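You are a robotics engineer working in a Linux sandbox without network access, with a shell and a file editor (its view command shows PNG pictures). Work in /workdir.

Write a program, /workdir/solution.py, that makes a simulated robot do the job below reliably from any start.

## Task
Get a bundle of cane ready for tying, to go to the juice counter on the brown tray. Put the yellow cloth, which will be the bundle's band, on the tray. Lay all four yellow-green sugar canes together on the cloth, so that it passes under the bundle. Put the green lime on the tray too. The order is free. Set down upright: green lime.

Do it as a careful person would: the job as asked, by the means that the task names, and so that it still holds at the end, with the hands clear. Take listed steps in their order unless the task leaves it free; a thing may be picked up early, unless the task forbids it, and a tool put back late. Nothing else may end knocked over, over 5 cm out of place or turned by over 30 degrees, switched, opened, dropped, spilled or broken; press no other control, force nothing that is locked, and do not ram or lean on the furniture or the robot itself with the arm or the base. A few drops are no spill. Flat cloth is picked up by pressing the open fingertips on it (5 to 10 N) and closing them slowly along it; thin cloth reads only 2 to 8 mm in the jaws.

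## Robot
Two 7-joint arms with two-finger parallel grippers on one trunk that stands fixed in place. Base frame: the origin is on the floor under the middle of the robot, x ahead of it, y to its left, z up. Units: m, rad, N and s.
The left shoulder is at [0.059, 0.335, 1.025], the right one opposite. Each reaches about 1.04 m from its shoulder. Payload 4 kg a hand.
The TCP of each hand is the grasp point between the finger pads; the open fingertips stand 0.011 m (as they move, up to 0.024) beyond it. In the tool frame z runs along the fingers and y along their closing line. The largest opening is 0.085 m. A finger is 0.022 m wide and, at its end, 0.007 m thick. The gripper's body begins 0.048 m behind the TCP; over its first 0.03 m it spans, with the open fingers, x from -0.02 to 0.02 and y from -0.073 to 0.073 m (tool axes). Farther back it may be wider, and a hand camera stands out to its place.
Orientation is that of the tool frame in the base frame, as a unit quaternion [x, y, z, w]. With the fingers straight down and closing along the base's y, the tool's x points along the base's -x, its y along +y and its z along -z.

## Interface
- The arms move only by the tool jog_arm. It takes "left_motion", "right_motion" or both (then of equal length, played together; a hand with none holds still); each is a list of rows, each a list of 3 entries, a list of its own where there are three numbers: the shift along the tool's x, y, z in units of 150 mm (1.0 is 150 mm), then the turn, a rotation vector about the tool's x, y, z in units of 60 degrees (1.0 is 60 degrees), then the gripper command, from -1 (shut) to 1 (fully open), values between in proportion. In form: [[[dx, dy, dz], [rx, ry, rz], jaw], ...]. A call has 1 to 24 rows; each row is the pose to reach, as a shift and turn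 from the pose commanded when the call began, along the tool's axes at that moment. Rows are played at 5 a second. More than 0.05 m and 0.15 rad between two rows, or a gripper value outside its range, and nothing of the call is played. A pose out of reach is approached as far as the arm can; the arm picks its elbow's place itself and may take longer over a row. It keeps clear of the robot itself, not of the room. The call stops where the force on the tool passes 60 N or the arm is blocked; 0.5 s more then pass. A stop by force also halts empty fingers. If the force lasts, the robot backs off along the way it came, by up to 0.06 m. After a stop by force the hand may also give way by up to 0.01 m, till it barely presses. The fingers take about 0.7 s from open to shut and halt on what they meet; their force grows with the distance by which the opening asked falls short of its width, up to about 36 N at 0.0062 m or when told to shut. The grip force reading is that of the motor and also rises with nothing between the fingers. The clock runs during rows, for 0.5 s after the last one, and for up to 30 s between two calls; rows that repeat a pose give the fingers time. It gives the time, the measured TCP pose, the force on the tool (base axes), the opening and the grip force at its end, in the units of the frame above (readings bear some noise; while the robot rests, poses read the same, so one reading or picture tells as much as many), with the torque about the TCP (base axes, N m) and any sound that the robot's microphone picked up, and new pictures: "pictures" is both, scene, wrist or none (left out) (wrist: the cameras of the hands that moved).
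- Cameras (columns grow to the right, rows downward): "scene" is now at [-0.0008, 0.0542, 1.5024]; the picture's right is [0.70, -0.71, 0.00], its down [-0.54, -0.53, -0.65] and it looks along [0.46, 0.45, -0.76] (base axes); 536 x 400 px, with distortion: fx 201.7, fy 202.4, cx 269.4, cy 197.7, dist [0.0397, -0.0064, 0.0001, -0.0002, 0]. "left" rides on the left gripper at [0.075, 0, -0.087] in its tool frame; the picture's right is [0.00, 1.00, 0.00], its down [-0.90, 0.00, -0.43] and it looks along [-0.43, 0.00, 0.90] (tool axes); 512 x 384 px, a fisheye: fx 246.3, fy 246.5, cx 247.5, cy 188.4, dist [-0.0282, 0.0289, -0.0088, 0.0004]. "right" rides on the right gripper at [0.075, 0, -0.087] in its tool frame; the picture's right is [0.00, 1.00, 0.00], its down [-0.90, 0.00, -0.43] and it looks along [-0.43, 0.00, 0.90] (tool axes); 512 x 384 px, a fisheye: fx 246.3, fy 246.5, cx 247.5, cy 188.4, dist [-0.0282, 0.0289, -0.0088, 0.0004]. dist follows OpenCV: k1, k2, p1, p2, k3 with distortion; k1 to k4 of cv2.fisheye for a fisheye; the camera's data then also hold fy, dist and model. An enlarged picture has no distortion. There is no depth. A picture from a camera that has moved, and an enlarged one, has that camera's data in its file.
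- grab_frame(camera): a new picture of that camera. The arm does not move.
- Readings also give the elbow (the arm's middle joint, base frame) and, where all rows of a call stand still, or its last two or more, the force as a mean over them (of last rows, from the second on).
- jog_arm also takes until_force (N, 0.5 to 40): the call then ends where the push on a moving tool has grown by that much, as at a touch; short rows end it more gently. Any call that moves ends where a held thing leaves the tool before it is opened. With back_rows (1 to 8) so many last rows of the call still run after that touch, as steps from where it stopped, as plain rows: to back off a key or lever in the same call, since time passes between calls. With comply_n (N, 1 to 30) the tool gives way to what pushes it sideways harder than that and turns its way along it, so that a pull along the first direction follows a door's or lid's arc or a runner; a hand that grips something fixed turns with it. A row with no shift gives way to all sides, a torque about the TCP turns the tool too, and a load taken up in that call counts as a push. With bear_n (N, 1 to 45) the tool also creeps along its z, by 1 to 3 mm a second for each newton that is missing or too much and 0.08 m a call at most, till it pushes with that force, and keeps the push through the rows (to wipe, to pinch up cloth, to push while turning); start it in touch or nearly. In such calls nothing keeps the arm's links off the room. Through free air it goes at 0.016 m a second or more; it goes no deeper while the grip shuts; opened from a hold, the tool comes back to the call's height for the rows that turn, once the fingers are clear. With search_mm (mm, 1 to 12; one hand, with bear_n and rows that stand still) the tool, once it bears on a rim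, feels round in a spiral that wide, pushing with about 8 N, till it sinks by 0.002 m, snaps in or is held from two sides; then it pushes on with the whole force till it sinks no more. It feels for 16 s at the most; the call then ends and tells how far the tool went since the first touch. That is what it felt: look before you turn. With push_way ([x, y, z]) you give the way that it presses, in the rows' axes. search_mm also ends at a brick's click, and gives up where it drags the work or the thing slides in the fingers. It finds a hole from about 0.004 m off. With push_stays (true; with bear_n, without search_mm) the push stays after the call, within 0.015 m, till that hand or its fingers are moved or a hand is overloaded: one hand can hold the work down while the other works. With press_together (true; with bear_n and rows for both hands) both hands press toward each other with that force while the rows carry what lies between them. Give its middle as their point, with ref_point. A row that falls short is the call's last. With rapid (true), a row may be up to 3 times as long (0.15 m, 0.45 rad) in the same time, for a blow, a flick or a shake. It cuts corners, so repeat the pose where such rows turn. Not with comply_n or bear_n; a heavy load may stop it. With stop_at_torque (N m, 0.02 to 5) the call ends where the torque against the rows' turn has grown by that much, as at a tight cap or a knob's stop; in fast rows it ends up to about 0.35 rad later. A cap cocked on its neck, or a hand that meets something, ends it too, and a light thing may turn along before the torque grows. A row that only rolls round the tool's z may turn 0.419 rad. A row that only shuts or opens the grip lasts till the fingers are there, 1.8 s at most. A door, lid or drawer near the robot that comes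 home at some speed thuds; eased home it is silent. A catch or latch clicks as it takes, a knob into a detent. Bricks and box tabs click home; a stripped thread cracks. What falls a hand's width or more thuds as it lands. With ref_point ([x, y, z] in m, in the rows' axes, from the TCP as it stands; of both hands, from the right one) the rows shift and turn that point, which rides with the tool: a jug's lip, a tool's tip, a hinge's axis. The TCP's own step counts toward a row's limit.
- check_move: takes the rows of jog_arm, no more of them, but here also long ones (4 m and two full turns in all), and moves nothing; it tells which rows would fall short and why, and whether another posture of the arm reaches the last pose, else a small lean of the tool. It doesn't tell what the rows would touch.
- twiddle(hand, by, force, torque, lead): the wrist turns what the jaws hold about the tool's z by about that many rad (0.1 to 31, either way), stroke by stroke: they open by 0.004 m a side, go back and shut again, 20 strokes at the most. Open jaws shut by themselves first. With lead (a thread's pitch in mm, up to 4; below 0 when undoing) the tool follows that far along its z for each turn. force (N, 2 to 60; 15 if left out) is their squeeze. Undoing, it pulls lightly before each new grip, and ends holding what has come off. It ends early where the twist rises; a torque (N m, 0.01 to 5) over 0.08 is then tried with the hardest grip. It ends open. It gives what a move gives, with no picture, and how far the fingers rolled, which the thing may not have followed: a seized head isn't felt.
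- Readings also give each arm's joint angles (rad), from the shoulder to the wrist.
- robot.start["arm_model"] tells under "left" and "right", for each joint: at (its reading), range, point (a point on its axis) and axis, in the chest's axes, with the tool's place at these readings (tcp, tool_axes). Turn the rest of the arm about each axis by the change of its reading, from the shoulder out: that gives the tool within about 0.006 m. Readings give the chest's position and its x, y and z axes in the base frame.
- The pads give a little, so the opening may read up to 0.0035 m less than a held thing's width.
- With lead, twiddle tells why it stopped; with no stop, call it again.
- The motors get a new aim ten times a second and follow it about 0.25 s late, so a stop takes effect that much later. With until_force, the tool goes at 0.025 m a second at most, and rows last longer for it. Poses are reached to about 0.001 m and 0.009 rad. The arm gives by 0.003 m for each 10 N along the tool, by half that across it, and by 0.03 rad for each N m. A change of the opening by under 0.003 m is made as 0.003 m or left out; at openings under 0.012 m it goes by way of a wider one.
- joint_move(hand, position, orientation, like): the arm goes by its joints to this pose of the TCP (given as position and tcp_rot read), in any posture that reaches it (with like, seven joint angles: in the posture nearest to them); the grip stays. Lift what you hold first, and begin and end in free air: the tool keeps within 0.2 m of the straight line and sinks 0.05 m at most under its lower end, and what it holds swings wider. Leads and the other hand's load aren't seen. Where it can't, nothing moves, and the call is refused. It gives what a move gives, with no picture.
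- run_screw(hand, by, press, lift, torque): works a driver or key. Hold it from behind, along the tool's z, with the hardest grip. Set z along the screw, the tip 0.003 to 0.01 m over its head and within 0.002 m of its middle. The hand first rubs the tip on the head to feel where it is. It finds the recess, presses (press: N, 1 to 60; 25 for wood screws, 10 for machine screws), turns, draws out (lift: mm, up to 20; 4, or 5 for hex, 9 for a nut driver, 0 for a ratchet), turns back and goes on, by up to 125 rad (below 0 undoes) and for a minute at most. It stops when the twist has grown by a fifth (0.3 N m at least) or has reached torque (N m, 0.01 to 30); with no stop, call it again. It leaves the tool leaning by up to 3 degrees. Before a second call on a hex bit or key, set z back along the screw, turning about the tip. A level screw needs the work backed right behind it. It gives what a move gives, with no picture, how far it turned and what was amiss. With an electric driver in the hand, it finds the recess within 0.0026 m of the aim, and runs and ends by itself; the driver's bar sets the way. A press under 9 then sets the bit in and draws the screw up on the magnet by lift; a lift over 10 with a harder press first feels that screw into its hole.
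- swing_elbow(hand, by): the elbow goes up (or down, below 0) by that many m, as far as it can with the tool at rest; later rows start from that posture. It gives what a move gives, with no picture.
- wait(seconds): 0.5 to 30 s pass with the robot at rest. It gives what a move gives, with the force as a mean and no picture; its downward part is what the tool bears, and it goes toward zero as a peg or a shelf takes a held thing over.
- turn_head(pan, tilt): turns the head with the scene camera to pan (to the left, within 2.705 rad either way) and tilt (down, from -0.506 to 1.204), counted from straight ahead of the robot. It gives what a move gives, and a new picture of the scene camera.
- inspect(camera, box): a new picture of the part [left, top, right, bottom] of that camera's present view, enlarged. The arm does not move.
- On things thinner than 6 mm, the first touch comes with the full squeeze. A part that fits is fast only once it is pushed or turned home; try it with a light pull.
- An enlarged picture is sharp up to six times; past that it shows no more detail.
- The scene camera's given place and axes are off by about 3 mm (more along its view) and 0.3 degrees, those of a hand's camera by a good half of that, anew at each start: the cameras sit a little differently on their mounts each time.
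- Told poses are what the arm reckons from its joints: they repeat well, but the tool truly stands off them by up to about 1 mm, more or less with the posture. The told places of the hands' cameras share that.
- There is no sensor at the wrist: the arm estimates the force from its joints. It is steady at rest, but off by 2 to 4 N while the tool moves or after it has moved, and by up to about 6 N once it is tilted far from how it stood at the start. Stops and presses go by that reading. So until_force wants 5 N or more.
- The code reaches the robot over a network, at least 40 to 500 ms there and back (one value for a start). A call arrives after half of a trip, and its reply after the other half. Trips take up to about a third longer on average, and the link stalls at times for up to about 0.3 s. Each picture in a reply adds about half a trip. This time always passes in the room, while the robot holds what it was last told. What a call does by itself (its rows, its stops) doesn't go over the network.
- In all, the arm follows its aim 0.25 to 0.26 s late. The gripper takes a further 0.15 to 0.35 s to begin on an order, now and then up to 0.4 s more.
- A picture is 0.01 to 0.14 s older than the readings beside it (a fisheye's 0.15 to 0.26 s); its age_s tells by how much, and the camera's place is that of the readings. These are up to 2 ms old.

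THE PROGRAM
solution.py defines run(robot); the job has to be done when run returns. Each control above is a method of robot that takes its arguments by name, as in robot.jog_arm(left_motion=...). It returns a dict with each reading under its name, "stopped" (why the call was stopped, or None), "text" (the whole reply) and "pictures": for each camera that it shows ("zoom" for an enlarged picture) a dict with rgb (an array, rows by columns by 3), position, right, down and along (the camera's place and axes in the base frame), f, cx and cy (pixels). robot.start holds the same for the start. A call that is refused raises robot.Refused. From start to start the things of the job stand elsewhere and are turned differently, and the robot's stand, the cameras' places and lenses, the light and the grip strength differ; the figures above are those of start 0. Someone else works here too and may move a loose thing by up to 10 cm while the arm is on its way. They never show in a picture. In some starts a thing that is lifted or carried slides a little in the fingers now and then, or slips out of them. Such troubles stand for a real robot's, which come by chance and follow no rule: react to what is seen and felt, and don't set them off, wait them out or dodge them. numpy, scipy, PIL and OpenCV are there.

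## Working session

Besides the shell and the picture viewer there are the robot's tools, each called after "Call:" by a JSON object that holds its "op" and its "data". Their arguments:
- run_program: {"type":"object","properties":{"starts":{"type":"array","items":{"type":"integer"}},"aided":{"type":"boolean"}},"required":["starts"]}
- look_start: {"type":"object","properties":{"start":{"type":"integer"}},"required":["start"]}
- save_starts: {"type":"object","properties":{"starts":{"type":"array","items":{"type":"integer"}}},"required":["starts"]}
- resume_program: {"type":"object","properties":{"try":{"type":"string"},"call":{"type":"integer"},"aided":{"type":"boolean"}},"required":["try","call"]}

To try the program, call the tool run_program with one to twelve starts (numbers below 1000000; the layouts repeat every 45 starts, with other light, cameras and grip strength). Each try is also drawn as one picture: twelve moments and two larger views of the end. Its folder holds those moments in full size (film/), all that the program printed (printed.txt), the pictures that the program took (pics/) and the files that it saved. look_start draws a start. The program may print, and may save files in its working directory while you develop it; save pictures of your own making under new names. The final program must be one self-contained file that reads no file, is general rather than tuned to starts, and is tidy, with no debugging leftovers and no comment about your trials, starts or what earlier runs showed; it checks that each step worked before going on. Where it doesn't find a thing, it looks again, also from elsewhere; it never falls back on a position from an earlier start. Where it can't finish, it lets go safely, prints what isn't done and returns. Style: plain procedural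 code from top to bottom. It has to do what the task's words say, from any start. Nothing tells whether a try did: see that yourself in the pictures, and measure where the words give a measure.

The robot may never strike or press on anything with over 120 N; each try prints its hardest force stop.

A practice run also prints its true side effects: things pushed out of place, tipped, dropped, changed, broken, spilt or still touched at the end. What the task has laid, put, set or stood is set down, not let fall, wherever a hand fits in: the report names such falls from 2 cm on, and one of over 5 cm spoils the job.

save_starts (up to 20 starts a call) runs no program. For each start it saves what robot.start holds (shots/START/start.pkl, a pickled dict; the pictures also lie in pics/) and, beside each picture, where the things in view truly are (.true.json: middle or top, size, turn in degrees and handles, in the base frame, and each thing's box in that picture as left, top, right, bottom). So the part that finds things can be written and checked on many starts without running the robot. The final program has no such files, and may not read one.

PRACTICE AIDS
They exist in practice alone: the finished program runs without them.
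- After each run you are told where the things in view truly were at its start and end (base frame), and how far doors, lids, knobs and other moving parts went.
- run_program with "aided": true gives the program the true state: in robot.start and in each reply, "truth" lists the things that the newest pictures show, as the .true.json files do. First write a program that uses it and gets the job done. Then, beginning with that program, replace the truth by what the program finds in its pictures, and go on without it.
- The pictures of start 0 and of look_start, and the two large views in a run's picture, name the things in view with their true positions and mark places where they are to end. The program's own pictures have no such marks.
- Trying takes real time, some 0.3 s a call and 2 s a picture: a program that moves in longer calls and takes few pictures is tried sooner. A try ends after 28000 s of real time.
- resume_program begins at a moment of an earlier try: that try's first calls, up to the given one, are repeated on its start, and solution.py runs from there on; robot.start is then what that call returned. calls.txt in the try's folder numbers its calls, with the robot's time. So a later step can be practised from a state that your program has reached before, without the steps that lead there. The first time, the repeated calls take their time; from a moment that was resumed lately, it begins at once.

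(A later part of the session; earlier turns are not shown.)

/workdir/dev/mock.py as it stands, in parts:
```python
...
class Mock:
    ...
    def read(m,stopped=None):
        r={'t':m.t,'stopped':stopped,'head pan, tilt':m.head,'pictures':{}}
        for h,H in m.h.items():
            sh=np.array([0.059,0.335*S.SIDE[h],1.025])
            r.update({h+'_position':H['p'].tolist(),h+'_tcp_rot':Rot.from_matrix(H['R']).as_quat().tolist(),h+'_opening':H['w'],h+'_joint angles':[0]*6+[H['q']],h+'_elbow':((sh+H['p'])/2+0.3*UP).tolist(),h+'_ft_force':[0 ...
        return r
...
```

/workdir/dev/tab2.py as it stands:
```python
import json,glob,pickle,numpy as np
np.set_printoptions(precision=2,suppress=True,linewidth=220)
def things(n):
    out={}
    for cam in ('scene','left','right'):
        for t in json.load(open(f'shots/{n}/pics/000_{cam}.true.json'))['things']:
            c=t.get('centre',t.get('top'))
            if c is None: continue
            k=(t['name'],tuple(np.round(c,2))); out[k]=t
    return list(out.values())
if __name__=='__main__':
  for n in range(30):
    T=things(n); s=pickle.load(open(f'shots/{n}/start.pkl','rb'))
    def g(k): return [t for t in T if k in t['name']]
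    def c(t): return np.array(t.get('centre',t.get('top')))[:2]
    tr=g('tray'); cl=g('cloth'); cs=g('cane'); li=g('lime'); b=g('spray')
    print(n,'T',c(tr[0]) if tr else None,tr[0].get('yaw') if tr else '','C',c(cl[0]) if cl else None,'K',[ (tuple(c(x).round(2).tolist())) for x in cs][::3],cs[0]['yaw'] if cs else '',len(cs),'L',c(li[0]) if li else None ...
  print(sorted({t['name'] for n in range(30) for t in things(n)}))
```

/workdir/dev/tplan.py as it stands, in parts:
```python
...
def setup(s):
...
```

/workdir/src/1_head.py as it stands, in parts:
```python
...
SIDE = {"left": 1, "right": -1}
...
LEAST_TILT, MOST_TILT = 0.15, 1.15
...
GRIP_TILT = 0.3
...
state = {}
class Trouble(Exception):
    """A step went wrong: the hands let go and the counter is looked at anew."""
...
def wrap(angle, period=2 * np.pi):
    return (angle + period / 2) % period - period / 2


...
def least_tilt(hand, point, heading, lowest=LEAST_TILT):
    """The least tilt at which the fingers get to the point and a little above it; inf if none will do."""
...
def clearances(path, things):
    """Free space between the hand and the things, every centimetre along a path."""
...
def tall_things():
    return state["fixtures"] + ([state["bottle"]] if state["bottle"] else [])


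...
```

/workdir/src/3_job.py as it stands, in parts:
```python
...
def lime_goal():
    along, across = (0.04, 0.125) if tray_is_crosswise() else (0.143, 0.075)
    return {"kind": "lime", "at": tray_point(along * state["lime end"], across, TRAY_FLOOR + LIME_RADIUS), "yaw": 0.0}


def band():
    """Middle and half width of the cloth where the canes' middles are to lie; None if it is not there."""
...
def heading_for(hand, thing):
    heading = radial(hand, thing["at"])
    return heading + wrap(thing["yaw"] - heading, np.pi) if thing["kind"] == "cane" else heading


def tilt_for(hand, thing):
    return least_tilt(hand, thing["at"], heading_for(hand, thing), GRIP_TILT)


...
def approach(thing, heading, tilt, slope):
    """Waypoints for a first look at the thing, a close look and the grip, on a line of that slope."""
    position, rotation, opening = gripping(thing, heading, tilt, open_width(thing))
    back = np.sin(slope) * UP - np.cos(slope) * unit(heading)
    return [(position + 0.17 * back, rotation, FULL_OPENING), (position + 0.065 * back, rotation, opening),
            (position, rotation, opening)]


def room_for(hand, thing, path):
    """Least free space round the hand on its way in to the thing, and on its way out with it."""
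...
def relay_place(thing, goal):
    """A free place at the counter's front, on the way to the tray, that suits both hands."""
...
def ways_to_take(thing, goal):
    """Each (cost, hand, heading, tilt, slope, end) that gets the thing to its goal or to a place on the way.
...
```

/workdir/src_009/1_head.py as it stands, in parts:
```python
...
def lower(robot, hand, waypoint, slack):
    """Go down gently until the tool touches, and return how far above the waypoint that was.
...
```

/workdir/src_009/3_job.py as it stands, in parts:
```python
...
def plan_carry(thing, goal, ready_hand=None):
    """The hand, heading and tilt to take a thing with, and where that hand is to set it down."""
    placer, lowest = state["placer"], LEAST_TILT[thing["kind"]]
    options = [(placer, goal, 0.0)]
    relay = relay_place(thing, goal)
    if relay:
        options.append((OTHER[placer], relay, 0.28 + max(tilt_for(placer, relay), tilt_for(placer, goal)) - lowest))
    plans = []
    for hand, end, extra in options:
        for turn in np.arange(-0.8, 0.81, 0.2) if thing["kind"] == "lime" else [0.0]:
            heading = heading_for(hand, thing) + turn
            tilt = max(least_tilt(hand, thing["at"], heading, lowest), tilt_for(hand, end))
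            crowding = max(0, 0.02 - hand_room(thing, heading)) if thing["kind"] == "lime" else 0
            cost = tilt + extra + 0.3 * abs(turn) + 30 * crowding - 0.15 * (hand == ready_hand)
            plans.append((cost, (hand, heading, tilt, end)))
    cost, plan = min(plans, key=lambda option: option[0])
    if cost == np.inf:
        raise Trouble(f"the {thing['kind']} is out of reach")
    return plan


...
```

```bash
cd /workdir && cat src/3_job.py
```

```text
# ---------------------------------------------------------------- keeping track of the things

def look(robot, hand, waypoint):
    move(robot, {hand: way_to(hand, waypoint)}, pictures="wrist")
    return latest_picture(hand)


def note_tray(tray):
    """Keep the tray, the hand that works at it, and the axis of it along which the canes are to lie."""
    if state["placer"] is None:
        state["placer"] = min(SIDE, key=lambda hand: apart(tray["at"], state["shoulder"][hand]))
        state["axis"] = radial(state["placer"], tray["at"])
        state["lime end"] = 1 if apart(tray["at"], state["shoulder"][state["placer"]]) < 0.7 else -1
    state["tray"] = tray
    state["axis"] += wrap(tray["yaw"] - state["axis"], np.pi / 2)


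def note_canes(found, looked_at):
    """Put the canes found in place of the remembered ones, at the places where looked_at is true."""
    found = [cane for cane in found if looked_at(cane["at"])]
    state["canes"] = found + [cane for cane in state["canes"] if not looked_at(cane["at"])
                              and all(apart(cane["at"], new["at"]) > 0.025 for new in found)]
    return found


def note_unknown(picture):
    """Take from a wide view the things whose places are not known."""
    near, reach = 0.72 * unit(state["ahead"]), 0.55
    tray = None if state["tray"] else find_tray(picture, near, reach)
    if tray and tray["shown"] > 0.4:
        note_tray(tray)
    cloth = None if state["cloth"] else find_cloth(picture, near, reach)
    if cloth and cloth["area"] > 0.25:
        state["cloth"] = cloth
    state["lime"] = state["lime"] or find_lime(picture, near, reach)
    state["bottle"] = state["bottle"] or find_bottle(picture, near, reach)
    for cane in find_canes(picture, near, reach):
        if not on_tray(cane["at"]) and all(apart(cane["at"], known["at"]) > 0.03 for known in state["canes"]):
            state["canes"].append(cane)


def search(robot, kind):
    """Look over the counter from one place after another until a thing of that kind is found."""
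    canes_known = len(state["canes"])
    for camera, turn in (("scene", 0), ("left", 0.4), ("right", -0.4), ("scene", 0.5), ("scene", -0.5),
                         ("left", 0), ("right", 0)):
        move(robot, {hand: way_to(hand, standby(hand)) for hand in SIDE})
        if camera == "scene":
            state["reading"] = robot.turn_head(pan=state["ahead"] + turn, tilt=0.6)
            picture = latest_picture(camera)
            state["fixtures"] = state["fixtures"] or find_fixtures(picture)
        else:
            target = at_height(0.72 * unit(state["ahead"] + turn), COUNTER)
            picture = look(robot, camera, looking_at(camera, target, radial(camera, target), 0.6, 0.42))
        note_unknown(picture)
        if len(state["canes"]) > canes_known if kind == "cane" else state[kind]:
            return
    raise Trouble(f"the search for the {kind} found nothing")


def look_at_tray(robot):
    """Clear the hands, with one of them over the tray, and note what lies on it."""
    for _ in range(4):
        if state["tray"] is None:
            search(robot, "tray")
        hand, expected = state["placer"], state["tray"]["at"]
        target = at_height(expected - 0.04 * unit(state["axis"]), COUNTER)
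        paths = {hand: way_to(hand, looking_at(hand, target, state["axis"], 0.44, 0.34))}
        if np.linalg.norm(pose(OTHER[hand])[0] - standby(OTHER[hand])[0]) > 0.02:
            paths[OTHER[hand]] = way_to(OTHER[hand], standby(OTHER[hand]))
        move(robot, paths, pictures="wrist")
        picture = latest_picture(hand)
        tray = state["tray"] = find_tray(picture, expected, 0.15)
        if tray:
            note_tray(tray)
            if apart(tray["at"], expected) < 0.04:
                break
    else:
        raise Trouble("the tray is not where it seemed to be")
    cloth, lime = find_cloth(picture, tray["at"], 0.2), find_lime(picture, tray["at"], 0.22)
    for kind, found in (("cloth", cloth), ("lime", lime)):
        if found and on_tray(found["at"], -0.04 if kind == "lime" else -0.2):
            state[kind] = found
        elif state[kind] and on_tray(state[kind]["at"]):
            state[kind] = None
    note_canes(find_canes(picture, tray["at"], 0.2), lambda point: on_tray(point, -0.03))


def found_again(picture, thing):
    """The thing as a close picture shows it. Someone may have moved it, or it may have rolled."""
    near = thing["at"]
    if thing["kind"] == "cane":
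        canes = note_canes(find_canes(picture, near, 0.13), lambda point: apart(point, near) < 0.13)
        canes = [cane for cane in canes if apart(cane["at"], near) < 0.02 or not is_laid(cane)]
        found = min(canes, key=lambda cane: apart(cane["at"], near), default=None)
    elif thing["kind"] == "lime":
        found = state["lime"] = find_lime(picture, near, 0.15)
    else:
        found = state["cloth"] = find_cloth(picture, near, 0.15)
    if found is None:
        raise Trouble(f"the {thing['kind']} is not where it was")
    return found


# ---------------------------------------------------------------- the places on the tray

def tray_axes():
    """Unit vectors along the laid canes, and across them away from the side that they come from."""
    return unit(state["axis"]), SIDE[state["placer"]] * unit(state["axis"] + np.pi / 2)


def tray_point(along, across, z):
    ahead, aside = tray_axes()
    return at_height(state["tray"]["at"] + along * ahead + across * aside, z)


def tray_offsets(point):
    return tuple((point - state["tray"]["at"]) @ axis for axis in tray_axes())


def tray_is_crosswise():
    """Whether the canes lie along the tray's short side, which they only just fit."""
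    return abs(wrap(state["tray"]["yaw"] - state["axis"], np.pi)) > np.pi / 4


def cloth_goal():
    along, across = (0, -0.06) if tray_is_crosswise() else (-0.04, 0)
    return tray_point(along * state["lime end"], across, TRAY_FLOOR + CLOTH_THICKNESS)


def lime_goal():
    along, across = (0.04, 0.125) if tray_is_crosswise() else (0.143, 0.075)
    return {"kind": "lime", "at": tray_point(along * state["lime end"], across, TRAY_FLOOR + LIME_RADIUS), "yaw": 0.0}


def band():
    """Middle and half width of the cloth where the canes' middles are to lie; None if it is not there."""
    cloth = state["cloth"]
    if cloth is None or not on_tray(cloth["middle"], 0.06):
        return None
    line = cloth_goal() + np.arange(-0.2, 0.25, 0.002)[:, None] * tray_axes()[1]
    outline = cloth["outline"].astype(np.float32)
    chord = [point for point in line if cv2.pointPolygonTest(outline, (point[0], point[1]), False) > 0]
    return ((chord[0] + chord[-1]) / 2, apart(chord[0], chord[-1]) / 2) if len(chord) > 70 else None


def band_offsets(thing):
    """How far a thing lies from the band's middle, along and across the canes."""
    offset = thing["at"] - band()[0]
    return tuple(offset @ axis for axis in tray_axes())


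def is_laid(cane):
    """Whether a cane lies straight across the cloth, inside the rim. A few corrections have to do."""
    if band() is None:
        return False
    along, across = band_offsets(cane)
    skew = abs(wrap(cane["yaw"] - state["axis"], np.pi))
    play = (0.009 if tray_is_crosswise() else 0.015) if state["corrections"] < 4 else 0.04
    return abs(across) < band()[1] - 0.012 and abs(along) < play and skew < 0.15


def free_slot(cane):
    """The farthest place on the band with room for this cane and the fingers; None if there is none."""
    middle, half_width = band()
    others = [other for other in state["canes"] if other is not cane]
    for across in np.arange(min(1.5 * SLOT_PITCH, half_width - 0.016), 0.016 - min(half_width, 0.1), -0.002):
        slot = {"kind": "cane", "at": middle + across * tray_axes()[1] + CANE_RADIUS * UP, "yaw": state["axis"]}
        if all(box_distance(slot["at"], other) > SLOT_PITCH - CANE_RADIUS - 0.002 and gap(slot, other) > 0.004
               for other in others):
            return slot
    return None


def cloth_is_done():
    """Whether the cloth lies square in its place, or as near to that as sliding it gets, or under a cane."""
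    cloth = state["cloth"]
    if band() is None:
        return False
    inside = all(on_tray(point) for point in cloth["outline"])
    square = abs(wrap(cloth["yaw"] - state["axis"], np.pi / 2)) < 0.2 and apart(cloth["at"], cloth_goal()) < 0.025
    return (inside and (square or state["slides"] >= 3)) or any(is_laid(cane) for cane in state["canes"])


def lime_is_done():
    """Whether the lime lies on the tray's floor and leaves room for the bundle."""
    lime = state["lime"]
    if lime is None or not on_tray(lime["at"], RIM_WIDTH + 0.015):
        return False
    along, across = band_offsets(lime) if band() else (1, 1)
    return abs(across) > 0.13 or abs(along) > 0.168


def canes_are_done():
    across = [band_offsets(cane)[1] for cane in state["canes"] if is_laid(cane)]
    return len(across) >= CANES and np.ptp(across) < (CANES - 1) * 2 * CANE_RADIUS + 0.01


# ---------------------------------------------------------------- the cloth

def press_on(robot, hand, point, rotation, opening):
    """Set the fingertips lightly on the surface at the point."""
    waypoint = tips_at(point, rotation, opening)
    move(robot, {hand: way_to(hand, raised(waypoint, 0.045)) + [raised(waypoint, 0.02)]})
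    if feel_to(robot, hand, raised(waypoint, -0.012), 0.017) > 0.035:
        raise Trouble("something is under the fingertips")


def slide(robot, hand, start, end, heading, turn, opening):
    """Press the fingertips on what lies at start and take it along to end, turning it on the way."""
    tilt = max(least_tilt(hand, start, heading - turn / 2), least_tilt(hand, end, heading + turn / 2))
    if tilt > MOST_TILT:
        raise Trouble("that is out of reach")
    press_on(robot, hand, start, tool_frame(heading - turn / 2, tilt), opening)
    path = [tips_at(start + share * (end - start), tool_frame(heading + (share - 0.5) * turn, tilt), opening)
            for share in np.linspace(0, 1, 13)]
    height = pose(hand)[0][2] - path[0][0][2]
    move(robot, {hand: [raised(waypoint, height) for waypoint in path[1:]]}, bear_n=5)


def leading_corner(cloth, end):
    """The cloth's corner on the side toward the tray, at its far end (1) or its near end (-1)."""
    ahead, aside = tray_axes()
    return at_height(cloth["outline"][np.argmax(cloth["outline"] @ (aside + end * ahead)[:2])], cloth["at"][2])


def entry_offsets(cloth):
    """Where the cloth is to cross the tray's rim, as offsets from the tray's middle."""
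    along, across = HALF_SIZE["tray"][::-1] if tray_is_crosswise() else HALF_SIZE["tray"]
    play = max(0, along - RIM_WIDTH - HALF_SIZE["cloth"][0] - 0.025)
    return np.clip(tray_offsets(cloth["at"])[0], -play, play), -across


def lift_corner(robot, cloth, end, depth):
    """Pinch a leading corner of the cloth and lay it that far inside the tray's rim."""
    hand, heading = state["placer"], state["axis"]
    along, rim = entry_offsets(cloth)
    goal = tray_point(along + end * (HALF_SIZE["cloth"][0] - 0.03), rim + RIM_WIDTH + depth, TRAY_RIM + 0.003)
    corner = leading_corner(cloth, end)
    inward = PINCH_INSET * unit(heading_of(cloth["middle"] - corner))
    tilt = max(least_tilt(hand, point + 0.02 * UP, heading) for point in (corner + inward, goal))
    if tilt > MOST_TILT:
        raise Trouble("the cloth is out of reach")
    rotation = tool_frame(heading, tilt)
    picture = look(robot, hand, tips_at(corner + inward - 0.09 * rotation[:, 2], rotation, FULL_OPENING))
    before, corner = corner, leading_corner(found_again(picture, cloth), end)
    if apart(corner, before) > 0.02:
        raise Trouble("the cloth has been moved")
    start = at_height(corner + inward, COUNTER + CLOTH_THICKNESS)
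    press_on(robot, hand, start, rotation, 0.03)
    state["holder"] = hand
    move(robot, {hand: [(*pose(hand), opening) for opening in (0.02, 0.01, 0.0)]}, bear_n=7)
    if not holds(hand):
        raise Trouble("the pinch caught no cloth")
    path = [at_height(point, COUNTER + PINCH_LIFT) for point in (start, start + 0.8 * (goal - start))] + [goal]
    move(robot, {hand: [tips_at(point, rotation, 0) for point in path]}, step=0.015)
    set_jaws(robot, hand, 0.035)
    state["holder"] = None


def place_cloth(robot):
    """One step toward the cloth lying flat and square on the tray.

    Dragged against the rim it would fold under, so its leading corners are lifted in one by one first.
    """
    if state["cloth"] is None:
        search(robot, "cloth")
        return
    hand, cloth = state["placer"], state["cloth"]
    if not on_tray(cloth["middle"], RIM_WIDTH):
        target = cloth["middle"] - 0.03 * unit(state["axis"])
        cloth = found_again(look(robot, hand, looking_at(hand, target, state["axis"], 0.44, 0.3)), cloth)
    turn = wrap(state["axis"] - cloth["yaw"], np.pi / 2)
    along, rim = entry_offsets(cloth)
    ready = tray_point(along, rim - 0.025 - HALF_SIZE["cloth"][0], cloth["at"][2])
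    corners = {end: leading_corner(cloth, end) for end in (1, -1)}
    outside = [end for end in corners if tray_offsets(corners[end])[1] < rim + RIM_WIDTH]
    if on_tray(cloth["middle"], RIM_WIDTH + 0.06):
        state["slides"] += 1
        slide(robot, hand, cloth["at"], cloth_goal(), radial(hand, cloth["at"]), turn, FULL_OPENING)
    elif not outside:
        hem = tray_offsets((corners[1] + corners[-1]) / 2)
        start = tray_point(hem[0], max(hem[1] - 0.025, rim + RIM_WIDTH + 0.015), cloth_goal()[2])
        end = cloth_goal() + (HALF_SIZE["cloth"][0] - hem[1] + tray_offsets(start)[1]) * tray_axes()[1]
        slide(robot, hand, start, end, state["axis"], 0.0, 0.0)
    elif len(outside) == 2 and (apart(cloth["at"], ready) > 0.025 or abs(turn) > 0.2) and state["line-ups"] < 2:
        state["line-ups"] += 1
        slide(robot, hand, cloth["at"], ready, radial(hand, cloth["at"]), turn, FULL_OPENING)
    else:
        lift_corner(robot, cloth, outside[0], CORNER_DEPTHS[2 - len(outside)])


# ---------------------------------------------------------------- carrying a cane or the lime

def heading_for(hand, thing):
    heading = radial(hand, thing["at"])
    return heading + wrap(thing["yaw"] - heading, np.pi) if thing["kind"] == "cane" else heading


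def tilt_for(hand, thing):
    return least_tilt(hand, thing["at"], heading_for(hand, thing), GRIP_TILT)


def gripping(thing, heading, tilt, opening):
    """Waypoint with the pads at the thing's middle and the fingertips just clear of what it rests on."""
    radius, rotation = HALF_SIZE[thing["kind"]][1], tool_frame(heading, tilt)
    depth = min(0.018, (radius - 0.003 - HALF_FINGER * np.sin(tilt)) / np.cos(tilt))
    return thing["at"] + (depth - fingertip_reach(2 * radius)) * rotation[:, 2], rotation, opening


def neighbours(thing):
    return [other for other in state["canes"] + [state["lime"], state["bottle"]] if other and other is not thing]


def finger_room(cane):
    """Free space beside a cane's middle."""
    return min([box_distance(cane["at"], other) for other in neighbours(cane)] + [0.1]) - CANE_RADIUS


def open_width(thing):
    """Opening that goes round the thing and between its neighbours."""
    if thing["kind"] == "lime":
        return 2 * LIME_RADIUS + 0.016
    return 2 * CANE_RADIUS + np.clip(finger_room(thing) - FINGER_THICKNESS, 0.006, 0.023)


def approach(thing, heading, tilt, slope):
    """Waypoints for a first look at the thing, a close look and the grip, on a line of that slope."""
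    position, rotation, opening = gripping(thing, heading, tilt, open_width(thing))
    back = np.sin(slope) * UP - np.cos(slope) * unit(heading)
    return [(position + 0.17 * back, rotation, FULL_OPENING), (position + 0.065 * back, rotation, opening),
            (position, rotation, opening)]


def room_for(hand, thing, path):
    """Least free space round the hand on its way in to the thing, and on its way out with it."""
    things = tall_things() + (state["canes"] if thing["kind"] == "lime" else [])
    rooms = [clearances(path, things).min()]
    for waypoint, height in ((path[0], TRAVEL_HEIGHT), (path[-1], path[-1][0][2] + CARRY_LIFT)):
        ways = [way for way in ways_out(waypoint, height)[1:] if all(reaches(hand, *step[:2]) for step in way)]
        rooms.append(max((clearances(way, things).min() for way in ways), default=-1))
    return min(rooms)


def relay_place(thing, goal):
    """A free place at the counter's front, on the way to the tray, that suits both hands."""
    start = thing["at"] + drawn_forward(thing["at"])
    places = []
    for share in np.arange(0.1, 0.9, 0.04):
        point = start + share * (cloth_goal() - start)
        place = dict(goal, at=at_height(point, COUNTER + HALF_SIZE[thing["kind"]][1]))
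        room = 0.04 if thing["kind"] == "cane" else 0.06
        if all(gap(place, other) > room for other in neighbours(thing) + [state["tray"]]):
            spread = max(apart(point, state["shoulder"][hand]) for hand in SIDE)
            places.append((sum(min(tilt_for(hand, place), 2) for hand in SIDE) + 0.3 * spread, place))
    return min(places, key=lambda option: option[0])[1] if places else None


def ways_to_take(thing, goal):
    """Each (cost, hand, heading, tilt, slope, end) that gets the thing to its goal or to a place on the way.

    Where a thing has been missed, another heading or tilt is preferred.
    """
    placer, relay, is_lime = state["placer"], relay_place(thing, goal), thing["kind"] == "lime"
    options = [(placer, goal, max(0.9, tilt_for(placer, goal)), 0.0)]
    if relay:
        second_leg = max(tilt_for(placer, relay), tilt_for(placer, goal))
        options += [(hand, relay, MOST_TILT, second_leg) for hand in SIDE]
    liked = (0, 0.5, -0.5)[state["misses"] % 3]
    for hand, end, most, extra in options:
        for turn in np.arange(-0.9, 0.91, 0.15) if is_lime else [0.0]:
            heading = heading_for(hand, thing) + turn
            least = max(least_tilt(hand, thing["at"], heading, GRIP_TILT), tilt_for(hand, end))
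            for tilt in [*np.arange(least, most, 0.1), most] if least <= most <= MOST_TILT else []:
                cost = tilt + extra + 0.3 * abs(turn - liked * is_lime)
                yield cost, hand, heading, tilt, min(np.pi / 2, np.pi / 2 + 0.26 - tilt), end
                if is_lime and tilt > 0.9:  # level, under the spout
                    yield cost + 0.1, hand, heading, tilt, 0.1, end


def plan_carry(thing, goal, ready_hand=None):
    """The best way to take a thing: its "hand", "heading", "tilt", "slope", "end" and the "room" it has."""
    best = {"cost": np.inf}
    for cost, hand, heading, tilt, slope, end in sorted(ways_to_take(thing, goal), key=lambda way: way[0]):
        cost += 0.15 * (hand != ready_hand)
        if cost < best["cost"]:
            room = room_for(hand, thing, approach(thing, heading, tilt, slope))
            cost += 40 * max(0, SAFE_GAP - room)
        if cost < best["cost"]:
            best = {"cost": cost, "hand": hand, "heading": heading, "tilt": tilt, "slope": slope, "end": end,
                    "room": room}
    return best if best.get("room", -1) > 0 else None


def grasp(robot, hand, thing, waypoint):
    width = 2 * HALF_SIZE[thing["kind"]][1]
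    state["misses"] += 1
    if feel_to(robot, hand, waypoint, 0.003) > 0.55 * width:
        raise Trouble(f"the fingers did not get round the {thing['kind']}")
    state["holder"] = hand
    set_jaws(robot, hand, width - 0.014)
    if not holds(hand) or abs(opening_of(hand) - width) > 0.009:
        raise Trouble(f"the {thing['kind']} is not rightly in the jaws")
    state["misses"] = 0


def moved_with_tray(picture, goal):
    """The goal's new place if the picture shows that the tray has been moved, else None."""
    old = state["tray"]
    new = find_tray(picture, old["at"], 0.12)
    if new is None or new["missing"] > 0.08:
        return None
    shift, turn = apart(new["at"], old["at"]), wrap(new["yaw"] - old["yaw"], np.pi)
    if (shift < 0.015 and abs(turn) < 0.08) or shift > 0.12 or abs(turn) > 0.6:
        return None
    note_tray(new)
    offset = Rotation.from_rotvec(turn * UP).apply(goal["at"] - old["at"])
    return dict(goal, at=new["at"] + offset, yaw=goal["yaw"] + turn)


def carry(robot, hand, thing, tilt, end):
    """Take the gripped thing low over the counter to its end, level all the way, and set it down."""
    kind, height = thing["kind"], pose(hand)[0][2] + CARRY_LIFT
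    try:
        for _ in range(3):
            landing = gripping(end, heading_for(hand, end), tilt, state["jaw"][hand])
            path = way_to(hand, raised(landing, height - landing[0][2]), height)
            move(robot, {hand: path}, step=0.03, pictures="wrist" if on_tray(end["at"]) else "none")
            if not holds(hand):
                raise Trouble(f"the {kind} has slipped out")
            end = on_tray(end["at"]) and moved_with_tray(latest_picture(hand), end)
            if not end:
                break
        feel_to(robot, hand, raised(landing, -0.004), 0.009)
    finally:
        position, rotation = pose(hand)
        thing.update(at=at_height(position, support_height(position) + HALF_SIZE[kind][1]),
                     yaw=heading_of(rotation[:, 0]))
    set_jaws(robot, hand, open_width(thing))
    state["holder"] = None


def roll_apart(robot, hand, cane):
    """Draw a cane away from the neighbour that leaves no room for a finger."""
    aside = unit(cane["yaw"] + np.pi / 2)
    top = cane["at"] + CANE_RADIUS * UP
    end = max((top + 0.025 * aside, top - 0.025 * aside),
              key=lambda point: min(box_distance(point, other) for other in neighbours(cane)))
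    slide(robot, hand, top, end, heading_for(hand, cane), 0.0, 0.0)


def bring(robot, thing, goal):
    """Carry a thing to its goal on the tray, or else to where the hand at the tray takes it well."""
    hand, stage = None, 0
    for _ in range(5):
        plan = plan_carry(thing, goal, hand)
        if plan is None:
            state[thing["kind"]] = None
            raise Trouble(f"no hand gets at the {thing['kind']}")
        if hand not in (None, plan["hand"]):
            return
        hand, path = plan["hand"], approach(thing, plan["heading"], plan["tilt"], plan["slope"])
        if stage == 1 and thing["kind"] == "cane" and finger_room(thing) < FINGER_THICKNESS + 0.002:
            roll_apart(robot, hand, thing)
            return
        move(robot, {hand: way_to(hand, path[stage], COUNTER if stage else TRAVEL_HEIGHT)}, pictures="wrist")
        picture = latest_picture(hand)
        if stage == 0 and thing["kind"] == "lime":
            state["bottle"] = find_bottle(picture, thing["at"], 0.22) or state["bottle"]
        before, thing = thing, found_again(picture, thing)
        moved = apart(thing["at"], before["at"])
        if stage == 1 and moved < 0.008:
            break
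        stage = int(moved < 0.03)
    else:
        raise Trouble(f"the {thing['kind']} does not lie still")
    heading = heading_for(hand, thing) if thing["kind"] == "cane" else plan["heading"]
    path = approach(thing, heading, plan["tilt"], plan["slope"])
    move(robot, {hand: [path[1]]})
    grasp(robot, hand, thing, path[2])
    carry(robot, hand, thing, plan["tilt"], plan["end"])


def lime_is_hemmed_in():
    plan = state["lime"] and plan_carry(state["lime"], lime_goal())
    return state["lime"] is not None and (plan is None or plan["room"] < SAFE_GAP - 0.005)


def place_lime(robot):
    """One step toward the lime standing on the tray."""
    if state["lime"] is None:
        search(robot, "lime")
    else:
        bring(robot, state["lime"], lime_goal())


def push_together(robot, canes):
    """Close the gaps between the laid canes with the shut fingertips, from one side and then the other."""
    hand, aside = state["placer"], tray_axes()[1]
    middle = at_height(band()[0], TRAY_FLOOR + 0.006)
    across = np.array([band_offsets(cane)[1] for cane in canes])
    centre = np.clip(across.mean(), -0.015, 0.015)
    for side, slack in ((-1, 0.004), (1, -0.006)):
        outer = max(side * across) + CANE_RADIUS + FINGER_THICKNESS
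        inner = side * centre + len(canes) * CANE_RADIUS + FINGER_THICKNESS + slack
        if inner > outer - 0.002:
            continue
        start, end = middle + side * (outer + 0.011) * aside, middle + side * inner * aside
        tilt = min(least_tilt(hand, start, state["axis"]), MOST_TILT)
        rotation = tool_frame(state["axis"], tilt)
        move(robot, {hand: way_to(hand, tips_at(start + 0.03 * UP, rotation, 0))})
        if feel_to(robot, hand, tips_at(start, rotation, 0), 0.003) > 0.012:
            raise Trouble("there is no room beside the canes")
        move(robot, {hand: [tips_at(end, rotation, 0)]}, step=0.005, until_force=15)
        move(robot, {hand: [(pose(hand)[0] + 0.01 * side * aside, rotation, 0)]})


def place_canes(robot):
    """One step toward the four canes lying together on the cloth."""
    laid = [cane for cane in state["canes"] if is_laid(cane)]
    loose = [cane for cane in state["canes"] if not is_laid(cane)]
    if len(laid) >= CANES:
        push_together(robot, laid)
    elif not loose:
        search(robot, "cane")
    else:
        cane = min(loose, key=lambda cane: apart(cane["at"], band()[0]) + (finger_room(cane) < FINGER_THICKNESS))
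        slot = free_slot(cane)
        if slot is None and laid:
            push_together(robot, laid)
        elif slot is None:
            raise Trouble("there is no room on the cloth")
        else:
            state["corrections"] += int(on_tray(cane["at"], RIM_WIDTH))
            bring(robot, cane, slot)


# ---------------------------------------------------------------- the job

def let_go(robot):
    """Set down on the spot whatever a hand still holds, and open it."""
    hand, state["holder"] = state["holder"], None
    if hand is None or not holds(hand):
        return
    position, rotation, opening = here(hand)
    tips = position + fingertip_reach(opening) * rotation[:, 2]
    feel_to(robot, hand, tips_at(at_height(tips, COUNTER), rotation, opening), 1.0)
    set_jaws(robot, hand, min(opening_of(hand) + 0.02, FULL_OPENING))


def run(robot):
    start = robot.start
    shoulders = {hand: np.add(start["chest position"], start["arm_model"][hand]["point"][1]) for hand in SIDE}
    state.update(reading=start, shoulder=shoulders, ahead=start["head pan, tilt"][0], cast={},
                 jaw=dict.fromkeys(SIDE, FULL_OPENING), holder=None, placer=None, axis=None, tray=None, cloth=None,
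                 lime=None, bottle=None, canes=[], fixtures=[], slides=0, corrections=0, misses=0)
    state["line-ups"] = 0
    try:
        search(robot, "fixtures")
    except (Trouble, robot.Refused) as trouble:
        print(f"{trouble}; going on")
    parts = [("the cloth on the tray", cloth_is_done, place_cloth),
             ("the lime on the tray", lime_is_done, place_lime),
             ("the canes together on the cloth", canes_are_done, place_canes)]
    tries_left = {place_cloth: 16, place_lime: 9, place_canes: 26}
    undone, troubles = parts, 0
    while troubles < 16:
        try:
            let_go(robot)
            for hand in SIDE:
                untwist(robot, hand)
            look_at_tray(robot)
            undone = [part for part in parts if not part[1]()]
            steps = [step for _, _, step in undone if tries_left[step] and (step is not place_canes or band())]
            if not steps:
                break
            if steps == [place_lime, place_canes] and lime_is_hemmed_in():
                steps.reverse()
            tries_left[steps[0]] -= 1
            steps[0](robot)
        except (Trouble, robot.Refused) as trouble:
            print(f"{trouble}; looking again")
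            troubles += 1
    try:
        let_go(robot)
        move(robot, {hand: way_to(hand, standby(hand)) for hand in SIDE})
    except (Trouble, robot.Refused) as trouble:
        print(f"the hands could not be drawn back: {trouble}")
    print("not done: " + ", ".join(name for name, _, _ in undone) if undone else "done")
```

```bash
cd /workdir && cat dev/debug.py dev/build.sh dev/tplan.py
```

```text
# ---- development logger
_run = run
def _f(t):
    return None if t is None else "(%.3f %.3f %.0f|%.2f %.2f)" % (t["at"][0], t["at"][1], np.degrees(wrap(t["yaw"], np.pi)), t.get("shown", 0), t.get("missing", 0))
def _log(*a):
    with open("log.txt", "a") as f: print(*a, file=f)
class _Spy:
    def __init__(s, robot): s.r = robot; s.start = robot.start; s.Refused = robot.Refused; s.n = 0
    def __getattr__(s, name):
        def call(**kw):
            import inspect
            r = getattr(s.r, name)(**kw); s.n += 1
            who = "<".join(f.function for f in inspect.stack(0)[1:4] if f.function != "move")
            hs = [h for h in SIDE if h + "_motion" in kw]
            _log(s.n, r.get("t"), who, *["%s p=%s w=%.4f F=%s q=%s" % (h[0], np.round(r[h + "_position"], 3).tolist(), r[h + "_opening"], r[h + "_ft_force"], np.round(r[h + "_joint angles"], 1).tolist()) for h in hs], (r.get("stopped") or "")[11:100].replace("the force on the tool changed by as much as was asked; the commanded", "TOUCH"))
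            return r
        return call
def _wrap(name, after):
    f = globals()[name]
    def g(*a, **k):
        r = f(*a, **k); _log("   #", name, after(a, r)); return r
    globals()[name] = g
def _all(a, r):
    c = state["cloth"]
    return "T %s C %s area %s L %s K %s band %s cast %s" % (_f(state["tray"]), _f(c), c and round(c["area"], 2), _f(state["lime"]), " ".join(_f(k) for k in state["canes"]), state["tray"] and band() and np.round([*band()[0][:2], band()[1]], 3), {k[0]: np.round(v, 2).tolist() for k, v in state["cast"].items()})
_wrap("look_at_tray", _all); _wrap("note_unknown", _all)
_wrap("found_again", lambda a, r: _f(r))
_wrap("plan_carry", lambda a, r: "%s h=%.2f t=%.2f %s bottle %s" % (r[0], r[1], r[2], _f(r[3]), _f(state["bottle"])))
_wrap("moved_with_tray", lambda a, r: _f(r))
def run(robot):
    _run(_Spy(robot))
#!/bin/bash
cd /workdir; cat src/1_head.py src/2_see.py src/3_job.py > solution.py
[ -n "$1" ] && cat "$@" >> solution.py
python3 -m pyflakes solution.py 2>/dev/null; wc -l solution.py
import sys,pickle,time; sys.path.insert(0,'/workdir/dev')
from tab2 import *
exec(open('solution.py').read())
def setup(s):
    T=things(s); st=pickle.load(open(f'shots/{s}/start.pkl','rb'))
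    cl=[t for t in T if 'cloth' in t['name']][0]['centre']; ca=[t for t in T if 'cane' in t['name']]
    a=np.radians(ca[0]['yaw']+90); a=(a+np.pi/2)%np.pi-np.pi/2
    B=lambda u,v,z=0.9: at_height(np.array(cl)+(u-0.647)*unit(a)+(v+0.002)*unit(a+np.pi/2),z)
    state.clear(); state.update(reading=st,shoulder={h:np.add(st["chest position"], st["arm_model"][h]["point"][1]) for h in SIDE},ahead=st['head pan, tilt'][0],cast={},jaw=dict.fromkeys(SIDE,0.085),placer=None,misses=0,tray=None)
    tr=[t for t in T if 'tray' in t['name']]
    note_tray({'kind':'tray','at':np.array(tr[0].get('centre',tr[0].get('top'))),'yaw':np.radians(tr[0]['yaw']+90)} if tr else {'kind':'tray','at':B(0.62,0.41),'yaw':a})
    state['fixtures']=[{'kind':k,'at':B(1.01+d,-0.2),'yaw':a} for k,d in BEHIND_BUTTON.items()]
    state['bottle']={'kind':'bottle','at':B(0.995,0.05),'yaw':a}
    state['canes']=[{'kind':'cane','at':B(0.75,v,0.9145),'yaw':a} for v in (-0.16,-0.225,-0.29,-0.35)]
    state['lime']={'kind':'lime','at':np.array([t for t in T if 'lime' in t['name']][0]['centre']),'yaw':0.}
    return a,B
def show(p,a,goal): return None if p is None else '%s h%+.2f t%.2f s%.1f %s room %.3f'%(p['hand'][0],p['heading']-a,p['tilt'],p['slope'],'goal ' if p['end'] is goal else 'relay',p['room'])
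if __name__=='__main__':
  for s in range(30):
    a,B=setup(s); g=lime_goal(); t=time.time()
    p=plan_carry(state['lime'],g); dt=time.time()-t
    ks=[]; slot={'kind':'cane','at':cloth_goal()+0.0145*UP,'yaw':state['axis']}
    lime=state['lime']; state['lime']=None
    for c in list(state['canes']):
        q=plan_carry(c,slot); ks.append(q and '%s%.1f/%d'%(q['hand'][0],q['tilt'],q['room']*1000)); state['canes'].remove(c) if False else state['canes'].pop(0)
    state['lime']=lime
    p2=plan_carry(lime,g)
    print(s,show(p,a,g),'|',show(p2,a,g) if show(p2,a,g)!=show(p,a,g) else '',ks,'%.1fs'%dt)
```

```bash
cd /workdir && cat > dev/t15.py <<'EOF'
import sys; sys.path.insert(0,'/workdir/dev')
from tplan import *
s=int(sys.argv[1])
a,B=setup(s); g=lime_goal(); L=state['lime']
print(L['at'], g['at'], state['placer'], state['tray']['at'], relay_place(L,g), tilt_for('left',L), tilt_for('right',L), tilt_for('left',g))
for cost, hand, heading, tilt, slope, end in sorted(ways_to_take(L,g),key=lambda w:w[0])[:60]:
    path=approach(L,heading,tilt,slope)
    print('%.2f %s h%.2f t%.2f s%.2f %s room %.3f in %.3f'%(cost,hand,heading,tilt,slope,end is g,room_for(hand,L,path),clearances(path,tall_things()).min()))
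EOF
python3 dev/t15.py 15
```

```text
[0.99 0.16 0.93] [0.7  0.47 0.93] left [0.66 0.34 0.9 ] None 0.9000000000000006 inf 0.3
```

```bash
cd /workdir && python3 - <<'EOF'
import re
p='src/3_job.py'; s=open(p).read()
s=s.replace('''    options = [(placer, goal, max(0.9, tilt_for(placer, goal)), 0.0)]
    if relay:
        second_leg = max(tilt_for(placer, relay), tilt_for(placer, goal))
        options += [(hand, relay, MOST_TILT, second_leg) for hand in SIDE]
    liked = (0, 0.5, -0.5)[state["misses"] % 3]
    for hand, end, most, extra in options:
        for turn in np.arange(-0.9, 0.91, 0.15) if is_lime else [0.0]:
            heading = heading_for(hand, thing) + turn
            least = max(least_tilt(hand, thing["at"], heading, GRIP_TILT), tilt_for(hand, end))
            for tilt in [*np.arange(least, most, 0.1), most] if least <= most <= MOST_TILT else []:
                cost = tilt + extra + 0.3 * abs(turn - liked * is_lime)
''','''    options = [(placer, goal, 0.0)]
    if relay:
        options += [(hand, relay, max(tilt_for(placer, relay), tilt_for(placer, goal))) for hand in SIDE]
    liked = (0, 0.5, -0.5)[state["misses"] % 3]
    for hand, end, second_leg in options:
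        needed = tilt_for(hand, end)
        for turn in np.arange(-0.9, 0.91, 0.15) if is_lime else [0.0]:
            heading = heading_for(hand, thing) + turn
            least = max(least_tilt(hand, thing["at"], heading, GRIP_TILT), needed)
            for tilt in [*np.arange(least, MOST_TILT, 0.1), MOST_TILT] if least < MOST_TILT else []:
                cramped = max(0, tilt - max(0.9, needed)) if end is goal else 0
                cost = tilt + second_leg + 8 * cramped + 0.3 * abs(turn - liked * is_lime)
''')
s=s.replace('''            state[thing["kind"]] = None
            raise Trouble(f"no hand gets at the {thing['kind']}")''','''            forget(thing)
            raise Trouble(f"no hand gets at the {thing['kind']}")''')
s=s.replace('''def found_again(picture, thing):''','''def forget(thing):
    state["canes"] = [cane for cane in state["canes"] if cane is not thing]
    if state["lime"] is thing:
        state["lime"] = None


def found_again(picture, thing):''')
s=s.replace('state["line-ups"] = 0\n    try','try').replace('state["line-ups"]','state["line_ups"]').replace('slides=0, corrections=0, misses=0)\n    try','line_ups=0, slides=0, corrections=0, misses=0)\n    try')
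open(p,'w').write(s)
EOF
cat > dev/debug.py <<'EOF'


# ---- development logger
import os as _os, re as _re
_run = run
def _f(t):
    return None if t is None else "(%.3f %.3f %.0f|%.2f %.2f)" % (t["at"][0], t["at"][1], np.degrees(wrap(t["yaw"], np.pi)), t.get("shown", 0), t.get("missing", 0))
def _log(*a):
    with open("log.txt", "a") as f: print(*a, file=f)
class _Spy:
    def __init__(s, robot): s.r = robot; s.start = robot.start; s.Refused = robot.Refused; s.n = 0
    def __getattr__(s, name):
        def call(**kw):
            import inspect
            r = getattr(s.r, name)(**kw); s.n += 1
            who = "<".join(f.function for f in inspect.stack(0)[1:4] if f.function != "move")
            hs = [h for h in SIDE if h + "_motion" in kw or kw.get("hand") == h]
            _log(s.n, r.get("t"), who, *["%s p=%s w=%.4f F=%s q=%s" % (h[0], np.round(r[h + "_position"], 3).tolist(), r[h + "_opening"], r[h + "_ft_force"], np.round(r[h + "_joint angles"], 1).tolist()) for h in hs], (r.get("stopped") or "")[11:100].replace("the force on the tool changed by as much as was asked; the commanded", "TOUCH"), *[l for l in r.get("text", "").splitlines() if "sound" in l.lower() or "thud" in l.lower()])
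            return r
        return call
def _wrap(name, after):
    f = globals()[name]
    def g(*a, **k):
        r = f(*a, **k); _log("   #", name, after(a, r)); return r
    globals()[name] = g
def _all(a, r):
    c = state["cloth"]
    return "T %s C %s area %s L %s K %s band %s B %s" % (_f(state["tray"]), _f(c), c and round(c["area"], 2), _f(state["lime"]), " ".join(_f(k) for k in state["canes"]), state["tray"] and band() and np.round([*band()[0][:2], band()[1]], 3), _f(state["bottle"]))
_wrap("look_at_tray", _all); _wrap("note_unknown", _all)
_wrap("found_again", lambda a, r: _f(r))
_wrap("find_fixtures", lambda a, r: r and _f(r[0]))
_wrap("plan_carry", lambda a, r: r and "%s h=%.2f t=%.2f s=%.1f room=%.3f %s" % (r["hand"], r["heading"], r["tilt"], r["slope"], r["room"], _f(r["end"])))
_wrap("moved_with_tray", lambda a, r: _f(r))
_print = print
def print(*a):
    _print(*a); _log("   !!", *a)
def _before():
    pass
def run(robot):
    _log(_os.getcwd())
    _before()
    _run(_Spy(robot))
EOF
cat > dev/cloth_only.py <<'EOF'

class _Stop(Exception): pass
def place_lime(robot): raise _Stop
def place_canes(robot): raise _Stop
_run2 = run
def run(robot):
    try: _run2(robot)
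    except _Stop: pass
EOF
sh dev/build.sh && python3 dev/tplan.py
```

```text
1235 solution.py
0 l h-0.79 t1.04 s0.8 relay room 0.025 | l h-0.94 t0.88 s1.0 goal  room 0.019 ['l0.3/41', 'l0.3/35', 'l0.4/84', 'l0.5/141'] 0.4s
1 r h-0.21 t0.96 s0.9 relay room 0.001 | r h-0.21 t1.15 s0.7 relay room 0.024 ['l0.7/92', 'r0.4/49', 'r0.3/76', 'r0.3/122'] 0.2s
2 r h-0.24 t0.60 s1.2 relay room 0.018 |  ['l0.7/101', 'l0.7/98', 'l0.7/121', 'l0.8/170'] 0.2s
3 l h-0.23 t0.78 s1.1 goal  room 0.059 |  ['r0.5/61', 'r0.4/54', 'r0.4/86', 'r0.4/132'] 0.0s
4 l h-0.29 t0.64 s1.2 goal  room 0.043 |  ['r0.4/53', 'r0.3/35', 'r0.3/76', 'r0.3/122'] 0.0s
5 r h+0.28 t0.82 s1.0 relay room 0.046 | r h+0.28 t0.82 s1.0 relay room 0.064 ['r0.5/61', 'r0.4/54', 'r0.4/84', 'r0.4/135'] 0.0s
6 l h-0.47 t0.76 s1.1 goal  room 0.027 | l h-0.47 t0.76 s1.1 goal  room 0.073 ['r0.4/53', 'r0.3/35', 'r0.3/76', 'r0.3/122'] 0.0s
7 l h-0.27 t0.56 s1.3 goal  room 0.072 |  ['r0.3/41', 'r0.3/35', 'r0.3/76', 'r0.3/122'] 0.0s
8 r h-0.38 t0.82 s1.0 relay room 0.026 |  ['l0.7/98', 'l0.8/101', 'l0.8/131', 'r0.3/122'] 0.2s
9 l h-0.35 t0.56 s1.3 goal  room 0.109 |  ['r0.4/53', 'r0.3/35', 'r0.3/76', 'r0.3/122'] 0.0s
10 r h-0.27 t1.04 s0.8 relay room 0.005 | r h-0.27 t1.15 s0.7 relay room 0.023 ['r0.4/53', 'r0.3/35', 'r0.3/76', 'r0.3/122'] 0.1s
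11 l h-0.39 t0.92 s0.9 goal  room 0.023 | l h-0.39 t0.92 s0.9 goal  room 0.059 ['l0.7/101', 'r0.5/60', 'r0.4/86', 'r0.4/135'] 0.0s
12 l h-0.16 t0.60 s1.2 goal  room 0.081 |  ['l0.6/81', 'r0.4/49', 'r0.3/76', 'r0.3/122'] 0.0s
13 l h-0.21 t0.56 s1.3 goal  room 0.048 |  ['l0.6/81', 'r0.3/35', 'r0.3/76', 'r0.3/122'] 0.0s
14 r h+0.08 t0.64 s1.2 relay room 0.016 |  ['l0.7/101', 'l0.7/98', 'l0.7/121', 'l0.8/170'] 0.2s
15 l h-0.33 t0.92 s0.9 goal  room 0.010 |  ['r0.4/53', 'r0.3/35', 'r0.3/76', 'r0.3/122'] 0.0s
16 r h+0.12 t0.90 s0.9 relay room 0.026 | r h-0.03 t0.82 s1.0 relay room 0.037 ['r0.4/53', 'r0.3/35', 'r0.3/76', 'r0.3/122'] 0.0s
17 l h-0.36 t0.64 s1.2 goal  room 0.067 |  ['r0.3/41', 'r0.3/35', 'r0.3/76', 'r0.3/122'] 0.0s
18 l h-0.26 t0.56 s1.3 goal  room 0.091 |  ['l0.6/81', 'r0.3/35', 'r0.3/76', 'r0.3/122'] 0.0s
19 l h-0.28 t0.78 s1.1 goal  room 0.059 |  ['l0.7/101', 'r0.5/60', 'r0.4/86', 'r0.4/135'] 0.0s
20 r h+0.17 t1.10 s0.7 relay room 0.026 |  ['l0.6/81', 'r0.4/49', 'r0.3/76', 'r0.3/122'] 0.0s
21 l h-0.46 t0.66 s1.2 goal  room 0.045 | l h-0.46 t0.66 s1.2 goal  room 0.092 ['r0.4/53', 'r0.3/35', 'r0.3/76', 'r0.3/122'] 0.0s
22 None | r h-0.27 t1.15 s0.1 relay room 0.023 ['r0.4/53', 'r0.3/35', 'r0.3/76', 'r0.3/122'] 0.1s
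23 l h-0.46 t0.62 s1.2 goal  room 0.057 | l h-0.46 t0.62 s1.2 goal  room 0.102 ['r0.4/53', 'r0.3/35', 'r0.3/76', 'r0.3/122'] 0.0s
24 l h-0.33 t0.64 s1.2 goal  room 0.090 |  ['l0.6/81', 'r0.3/35', 'r0.3/76', 'r0.3/122'] 0.0s
25 l h-0.18 t0.78 s1.1 goal  room 0.045 |  ['l0.7/101', 'r0.5/63', 'r0.5/90', 'r0.4/137'] 0.0s
26 r h+0.31 t0.84 s1.0 relay room 0.018 |  ['r0.4/53', 'r0.3/35', 'r0.3/76', 'r0.3/122'] 0.1s
27 l h-0.44 t0.68 s1.2 goal  room 0.059 | l h-0.44 t0.68 s1.2 goal  room 0.080 ['r0.4/53', 'r0.3/35', 'r0.3/76', 'r0.3/122'] 0.0s
28 l h-0.86 t0.74 s1.1 goal  room 0.024 | l h-0.56 t0.70 s1.1 goal  room 0.096 ['r0.3/41', 'r0.3/35', 'r0.3/76', 'r0.3/122'] 0.1s
29 r h+0.18 t0.90 s0.9 relay room 0.021 | l h-0.41 t0.90 s0.9 goal  room 0.037 ['l0.6/81', 'r0.4/49', 'r0.3/76', 'r0.3/122'] 0.1s
```

```bash
cd /workdir && sh dev/build.sh dev/debug.py dev/cloth_only.py
```

```text
1285 solution.py
```

Call:
{"op": "run_program", "data": {"starts": [4,3]}}

```text
start 4: the program crashed; ended at 0 s after 0 calls; force stops 0; side effects: none; picture: runs/011_start4/film.png
truly, at the start (base frame, m): yellow wiping cloth middle [0.647, -0.002, 0.901], its own corners [[0.536, 0.112, 0.901], [0.531, -0.106, 0.902], [0.751, -0.112, 0.901], [0.756, 0.106, 0.902]], 100% lying open; tray1 top [0.623, 0.347, 0.904], turned -90.0 degrees; sugar cane middle [0.75, -0.16, 0.914], turned -90.0 degrees; sugar cane middle [0.75, -0.225, 0.914], turned -90.0 degrees; sugar cane middle [0.75, -0.29, 0.914], turned -90.0 degrees; sugar cane middle [0.75, -0.35, 0.914], turned -90.0 degrees; green lime middle [0.898, 0.088, 0.926], turned -49.0 degrees
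truly, at the end (base frame, m): yellow wiping cloth middle [0.647, -0.002, 0.901], its own corners [[0.536, 0.112, 0.901], [0.531, -0.106, 0.902], [0.751, -0.112, 0.901], [0.756, 0.106, 0.902]], 100% lying open; tray1 top [0.623, 0.347, 0.904], turned -90.0 degrees; sugar cane middle [0.75, -0.16, 0.914], turned -90.0 degrees; sugar cane middle [0.75, -0.225, 0.914], turned -90.0 degrees; sugar cane middle [0.75, -0.29, 0.914], turned -90.0 degrees; sugar cane middle [0.75, -0.35, 0.914], turned -90.0 degrees; green lime middle [0.898, 0.088, 0.926], turned -49.0 degrees
Traceback (most recent call last):
  File "solution.py", line 1284, in run
    try: _run2(robot)
         ~~~~~^^^^^^^
  File "solution.py", line 1275, in run
    _log(_os.getcwd())
    ~~~~^^^^^^^^^^^^^^
  File "solution.py", line 1244, in _log
    with open("log.txt", "a") as f: print(*a, file=f)
                                    ~~~~~^^^^^^^^^^^^
TypeError: print() got an unexpected keyword argument 'file'

start 3: the program crashed; ended at 0 s after 0 calls; force stops 0; side effects: none; picture: runs/011_start3/film.png
truly, at the start (base frame, m): yellow wiping cloth middle [0.697, -0.002, 0.901], its own corners [[0.586, 0.112, 0.901], [0.581, -0.106, 0.902], [0.801, -0.112, 0.901], [0.806, 0.106, 0.902]], 100% lying open; tray1 top [0.71, 0.34, 0.904], turned 180.0 degrees; sugar cane middle [0.8, -0.16, 0.914], turned -90.0 degrees; sugar cane middle [0.8, -0.225, 0.914], turned -90.0 degrees; sugar cane middle [0.8, -0.29, 0.914], turned -90.0 degrees; sugar cane middle [0.8, -0.35, 0.914], turned -90.0 degrees; green lime middle [0.95, 0.126, 0.926], turned 107.0 degrees; serving tray middle [0.71, 0.34, 0.909], turned 180.0 degrees
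truly, at the end (base frame, m): yellow wiping cloth middle [0.697, -0.002, 0.901], its own corners [[0.586, 0.112, 0.901], [0.581, -0.106, 0.902], [0.801, -0.112, 0.901], [0.806, 0.106, 0.902]], 100% lying open; tray1 top [0.71, 0.34, 0.904], turned 180.0 degrees; sugar cane middle [0.8, -0.16, 0.914], turned -90.0 degrees; sugar cane middle [0.8, -0.225, 0.914], turned -90.0 degrees; sugar cane middle [0.8, -0.29, 0.914], turned -90.0 degrees; sugar cane middle [0.8, -0.35, 0.914], turned -90.0 degrees; green lime middle [0.95, 0.126, 0.926], turned 107.0 degrees; serving tray middle [0.71, 0.34, 0.909], turned 180.0 degrees
Traceback (most recent call last):
  File "solution.py", line 1284, in run
    try: _run2(robot)
         ~~~~~^^^^^^^
  File "solution.py", line 1275, in run
    _log(_os.getcwd())
    ~~~~^^^^^^^^^^^^^^
  File "solution.py", line 1244, in _log
    with open("log.txt", "a") as f: print(*a, file=f)
                                    ~~~~~^^^^^^^^^^^^
TypeError: print() got an unexpected keyword argument 'file'
```

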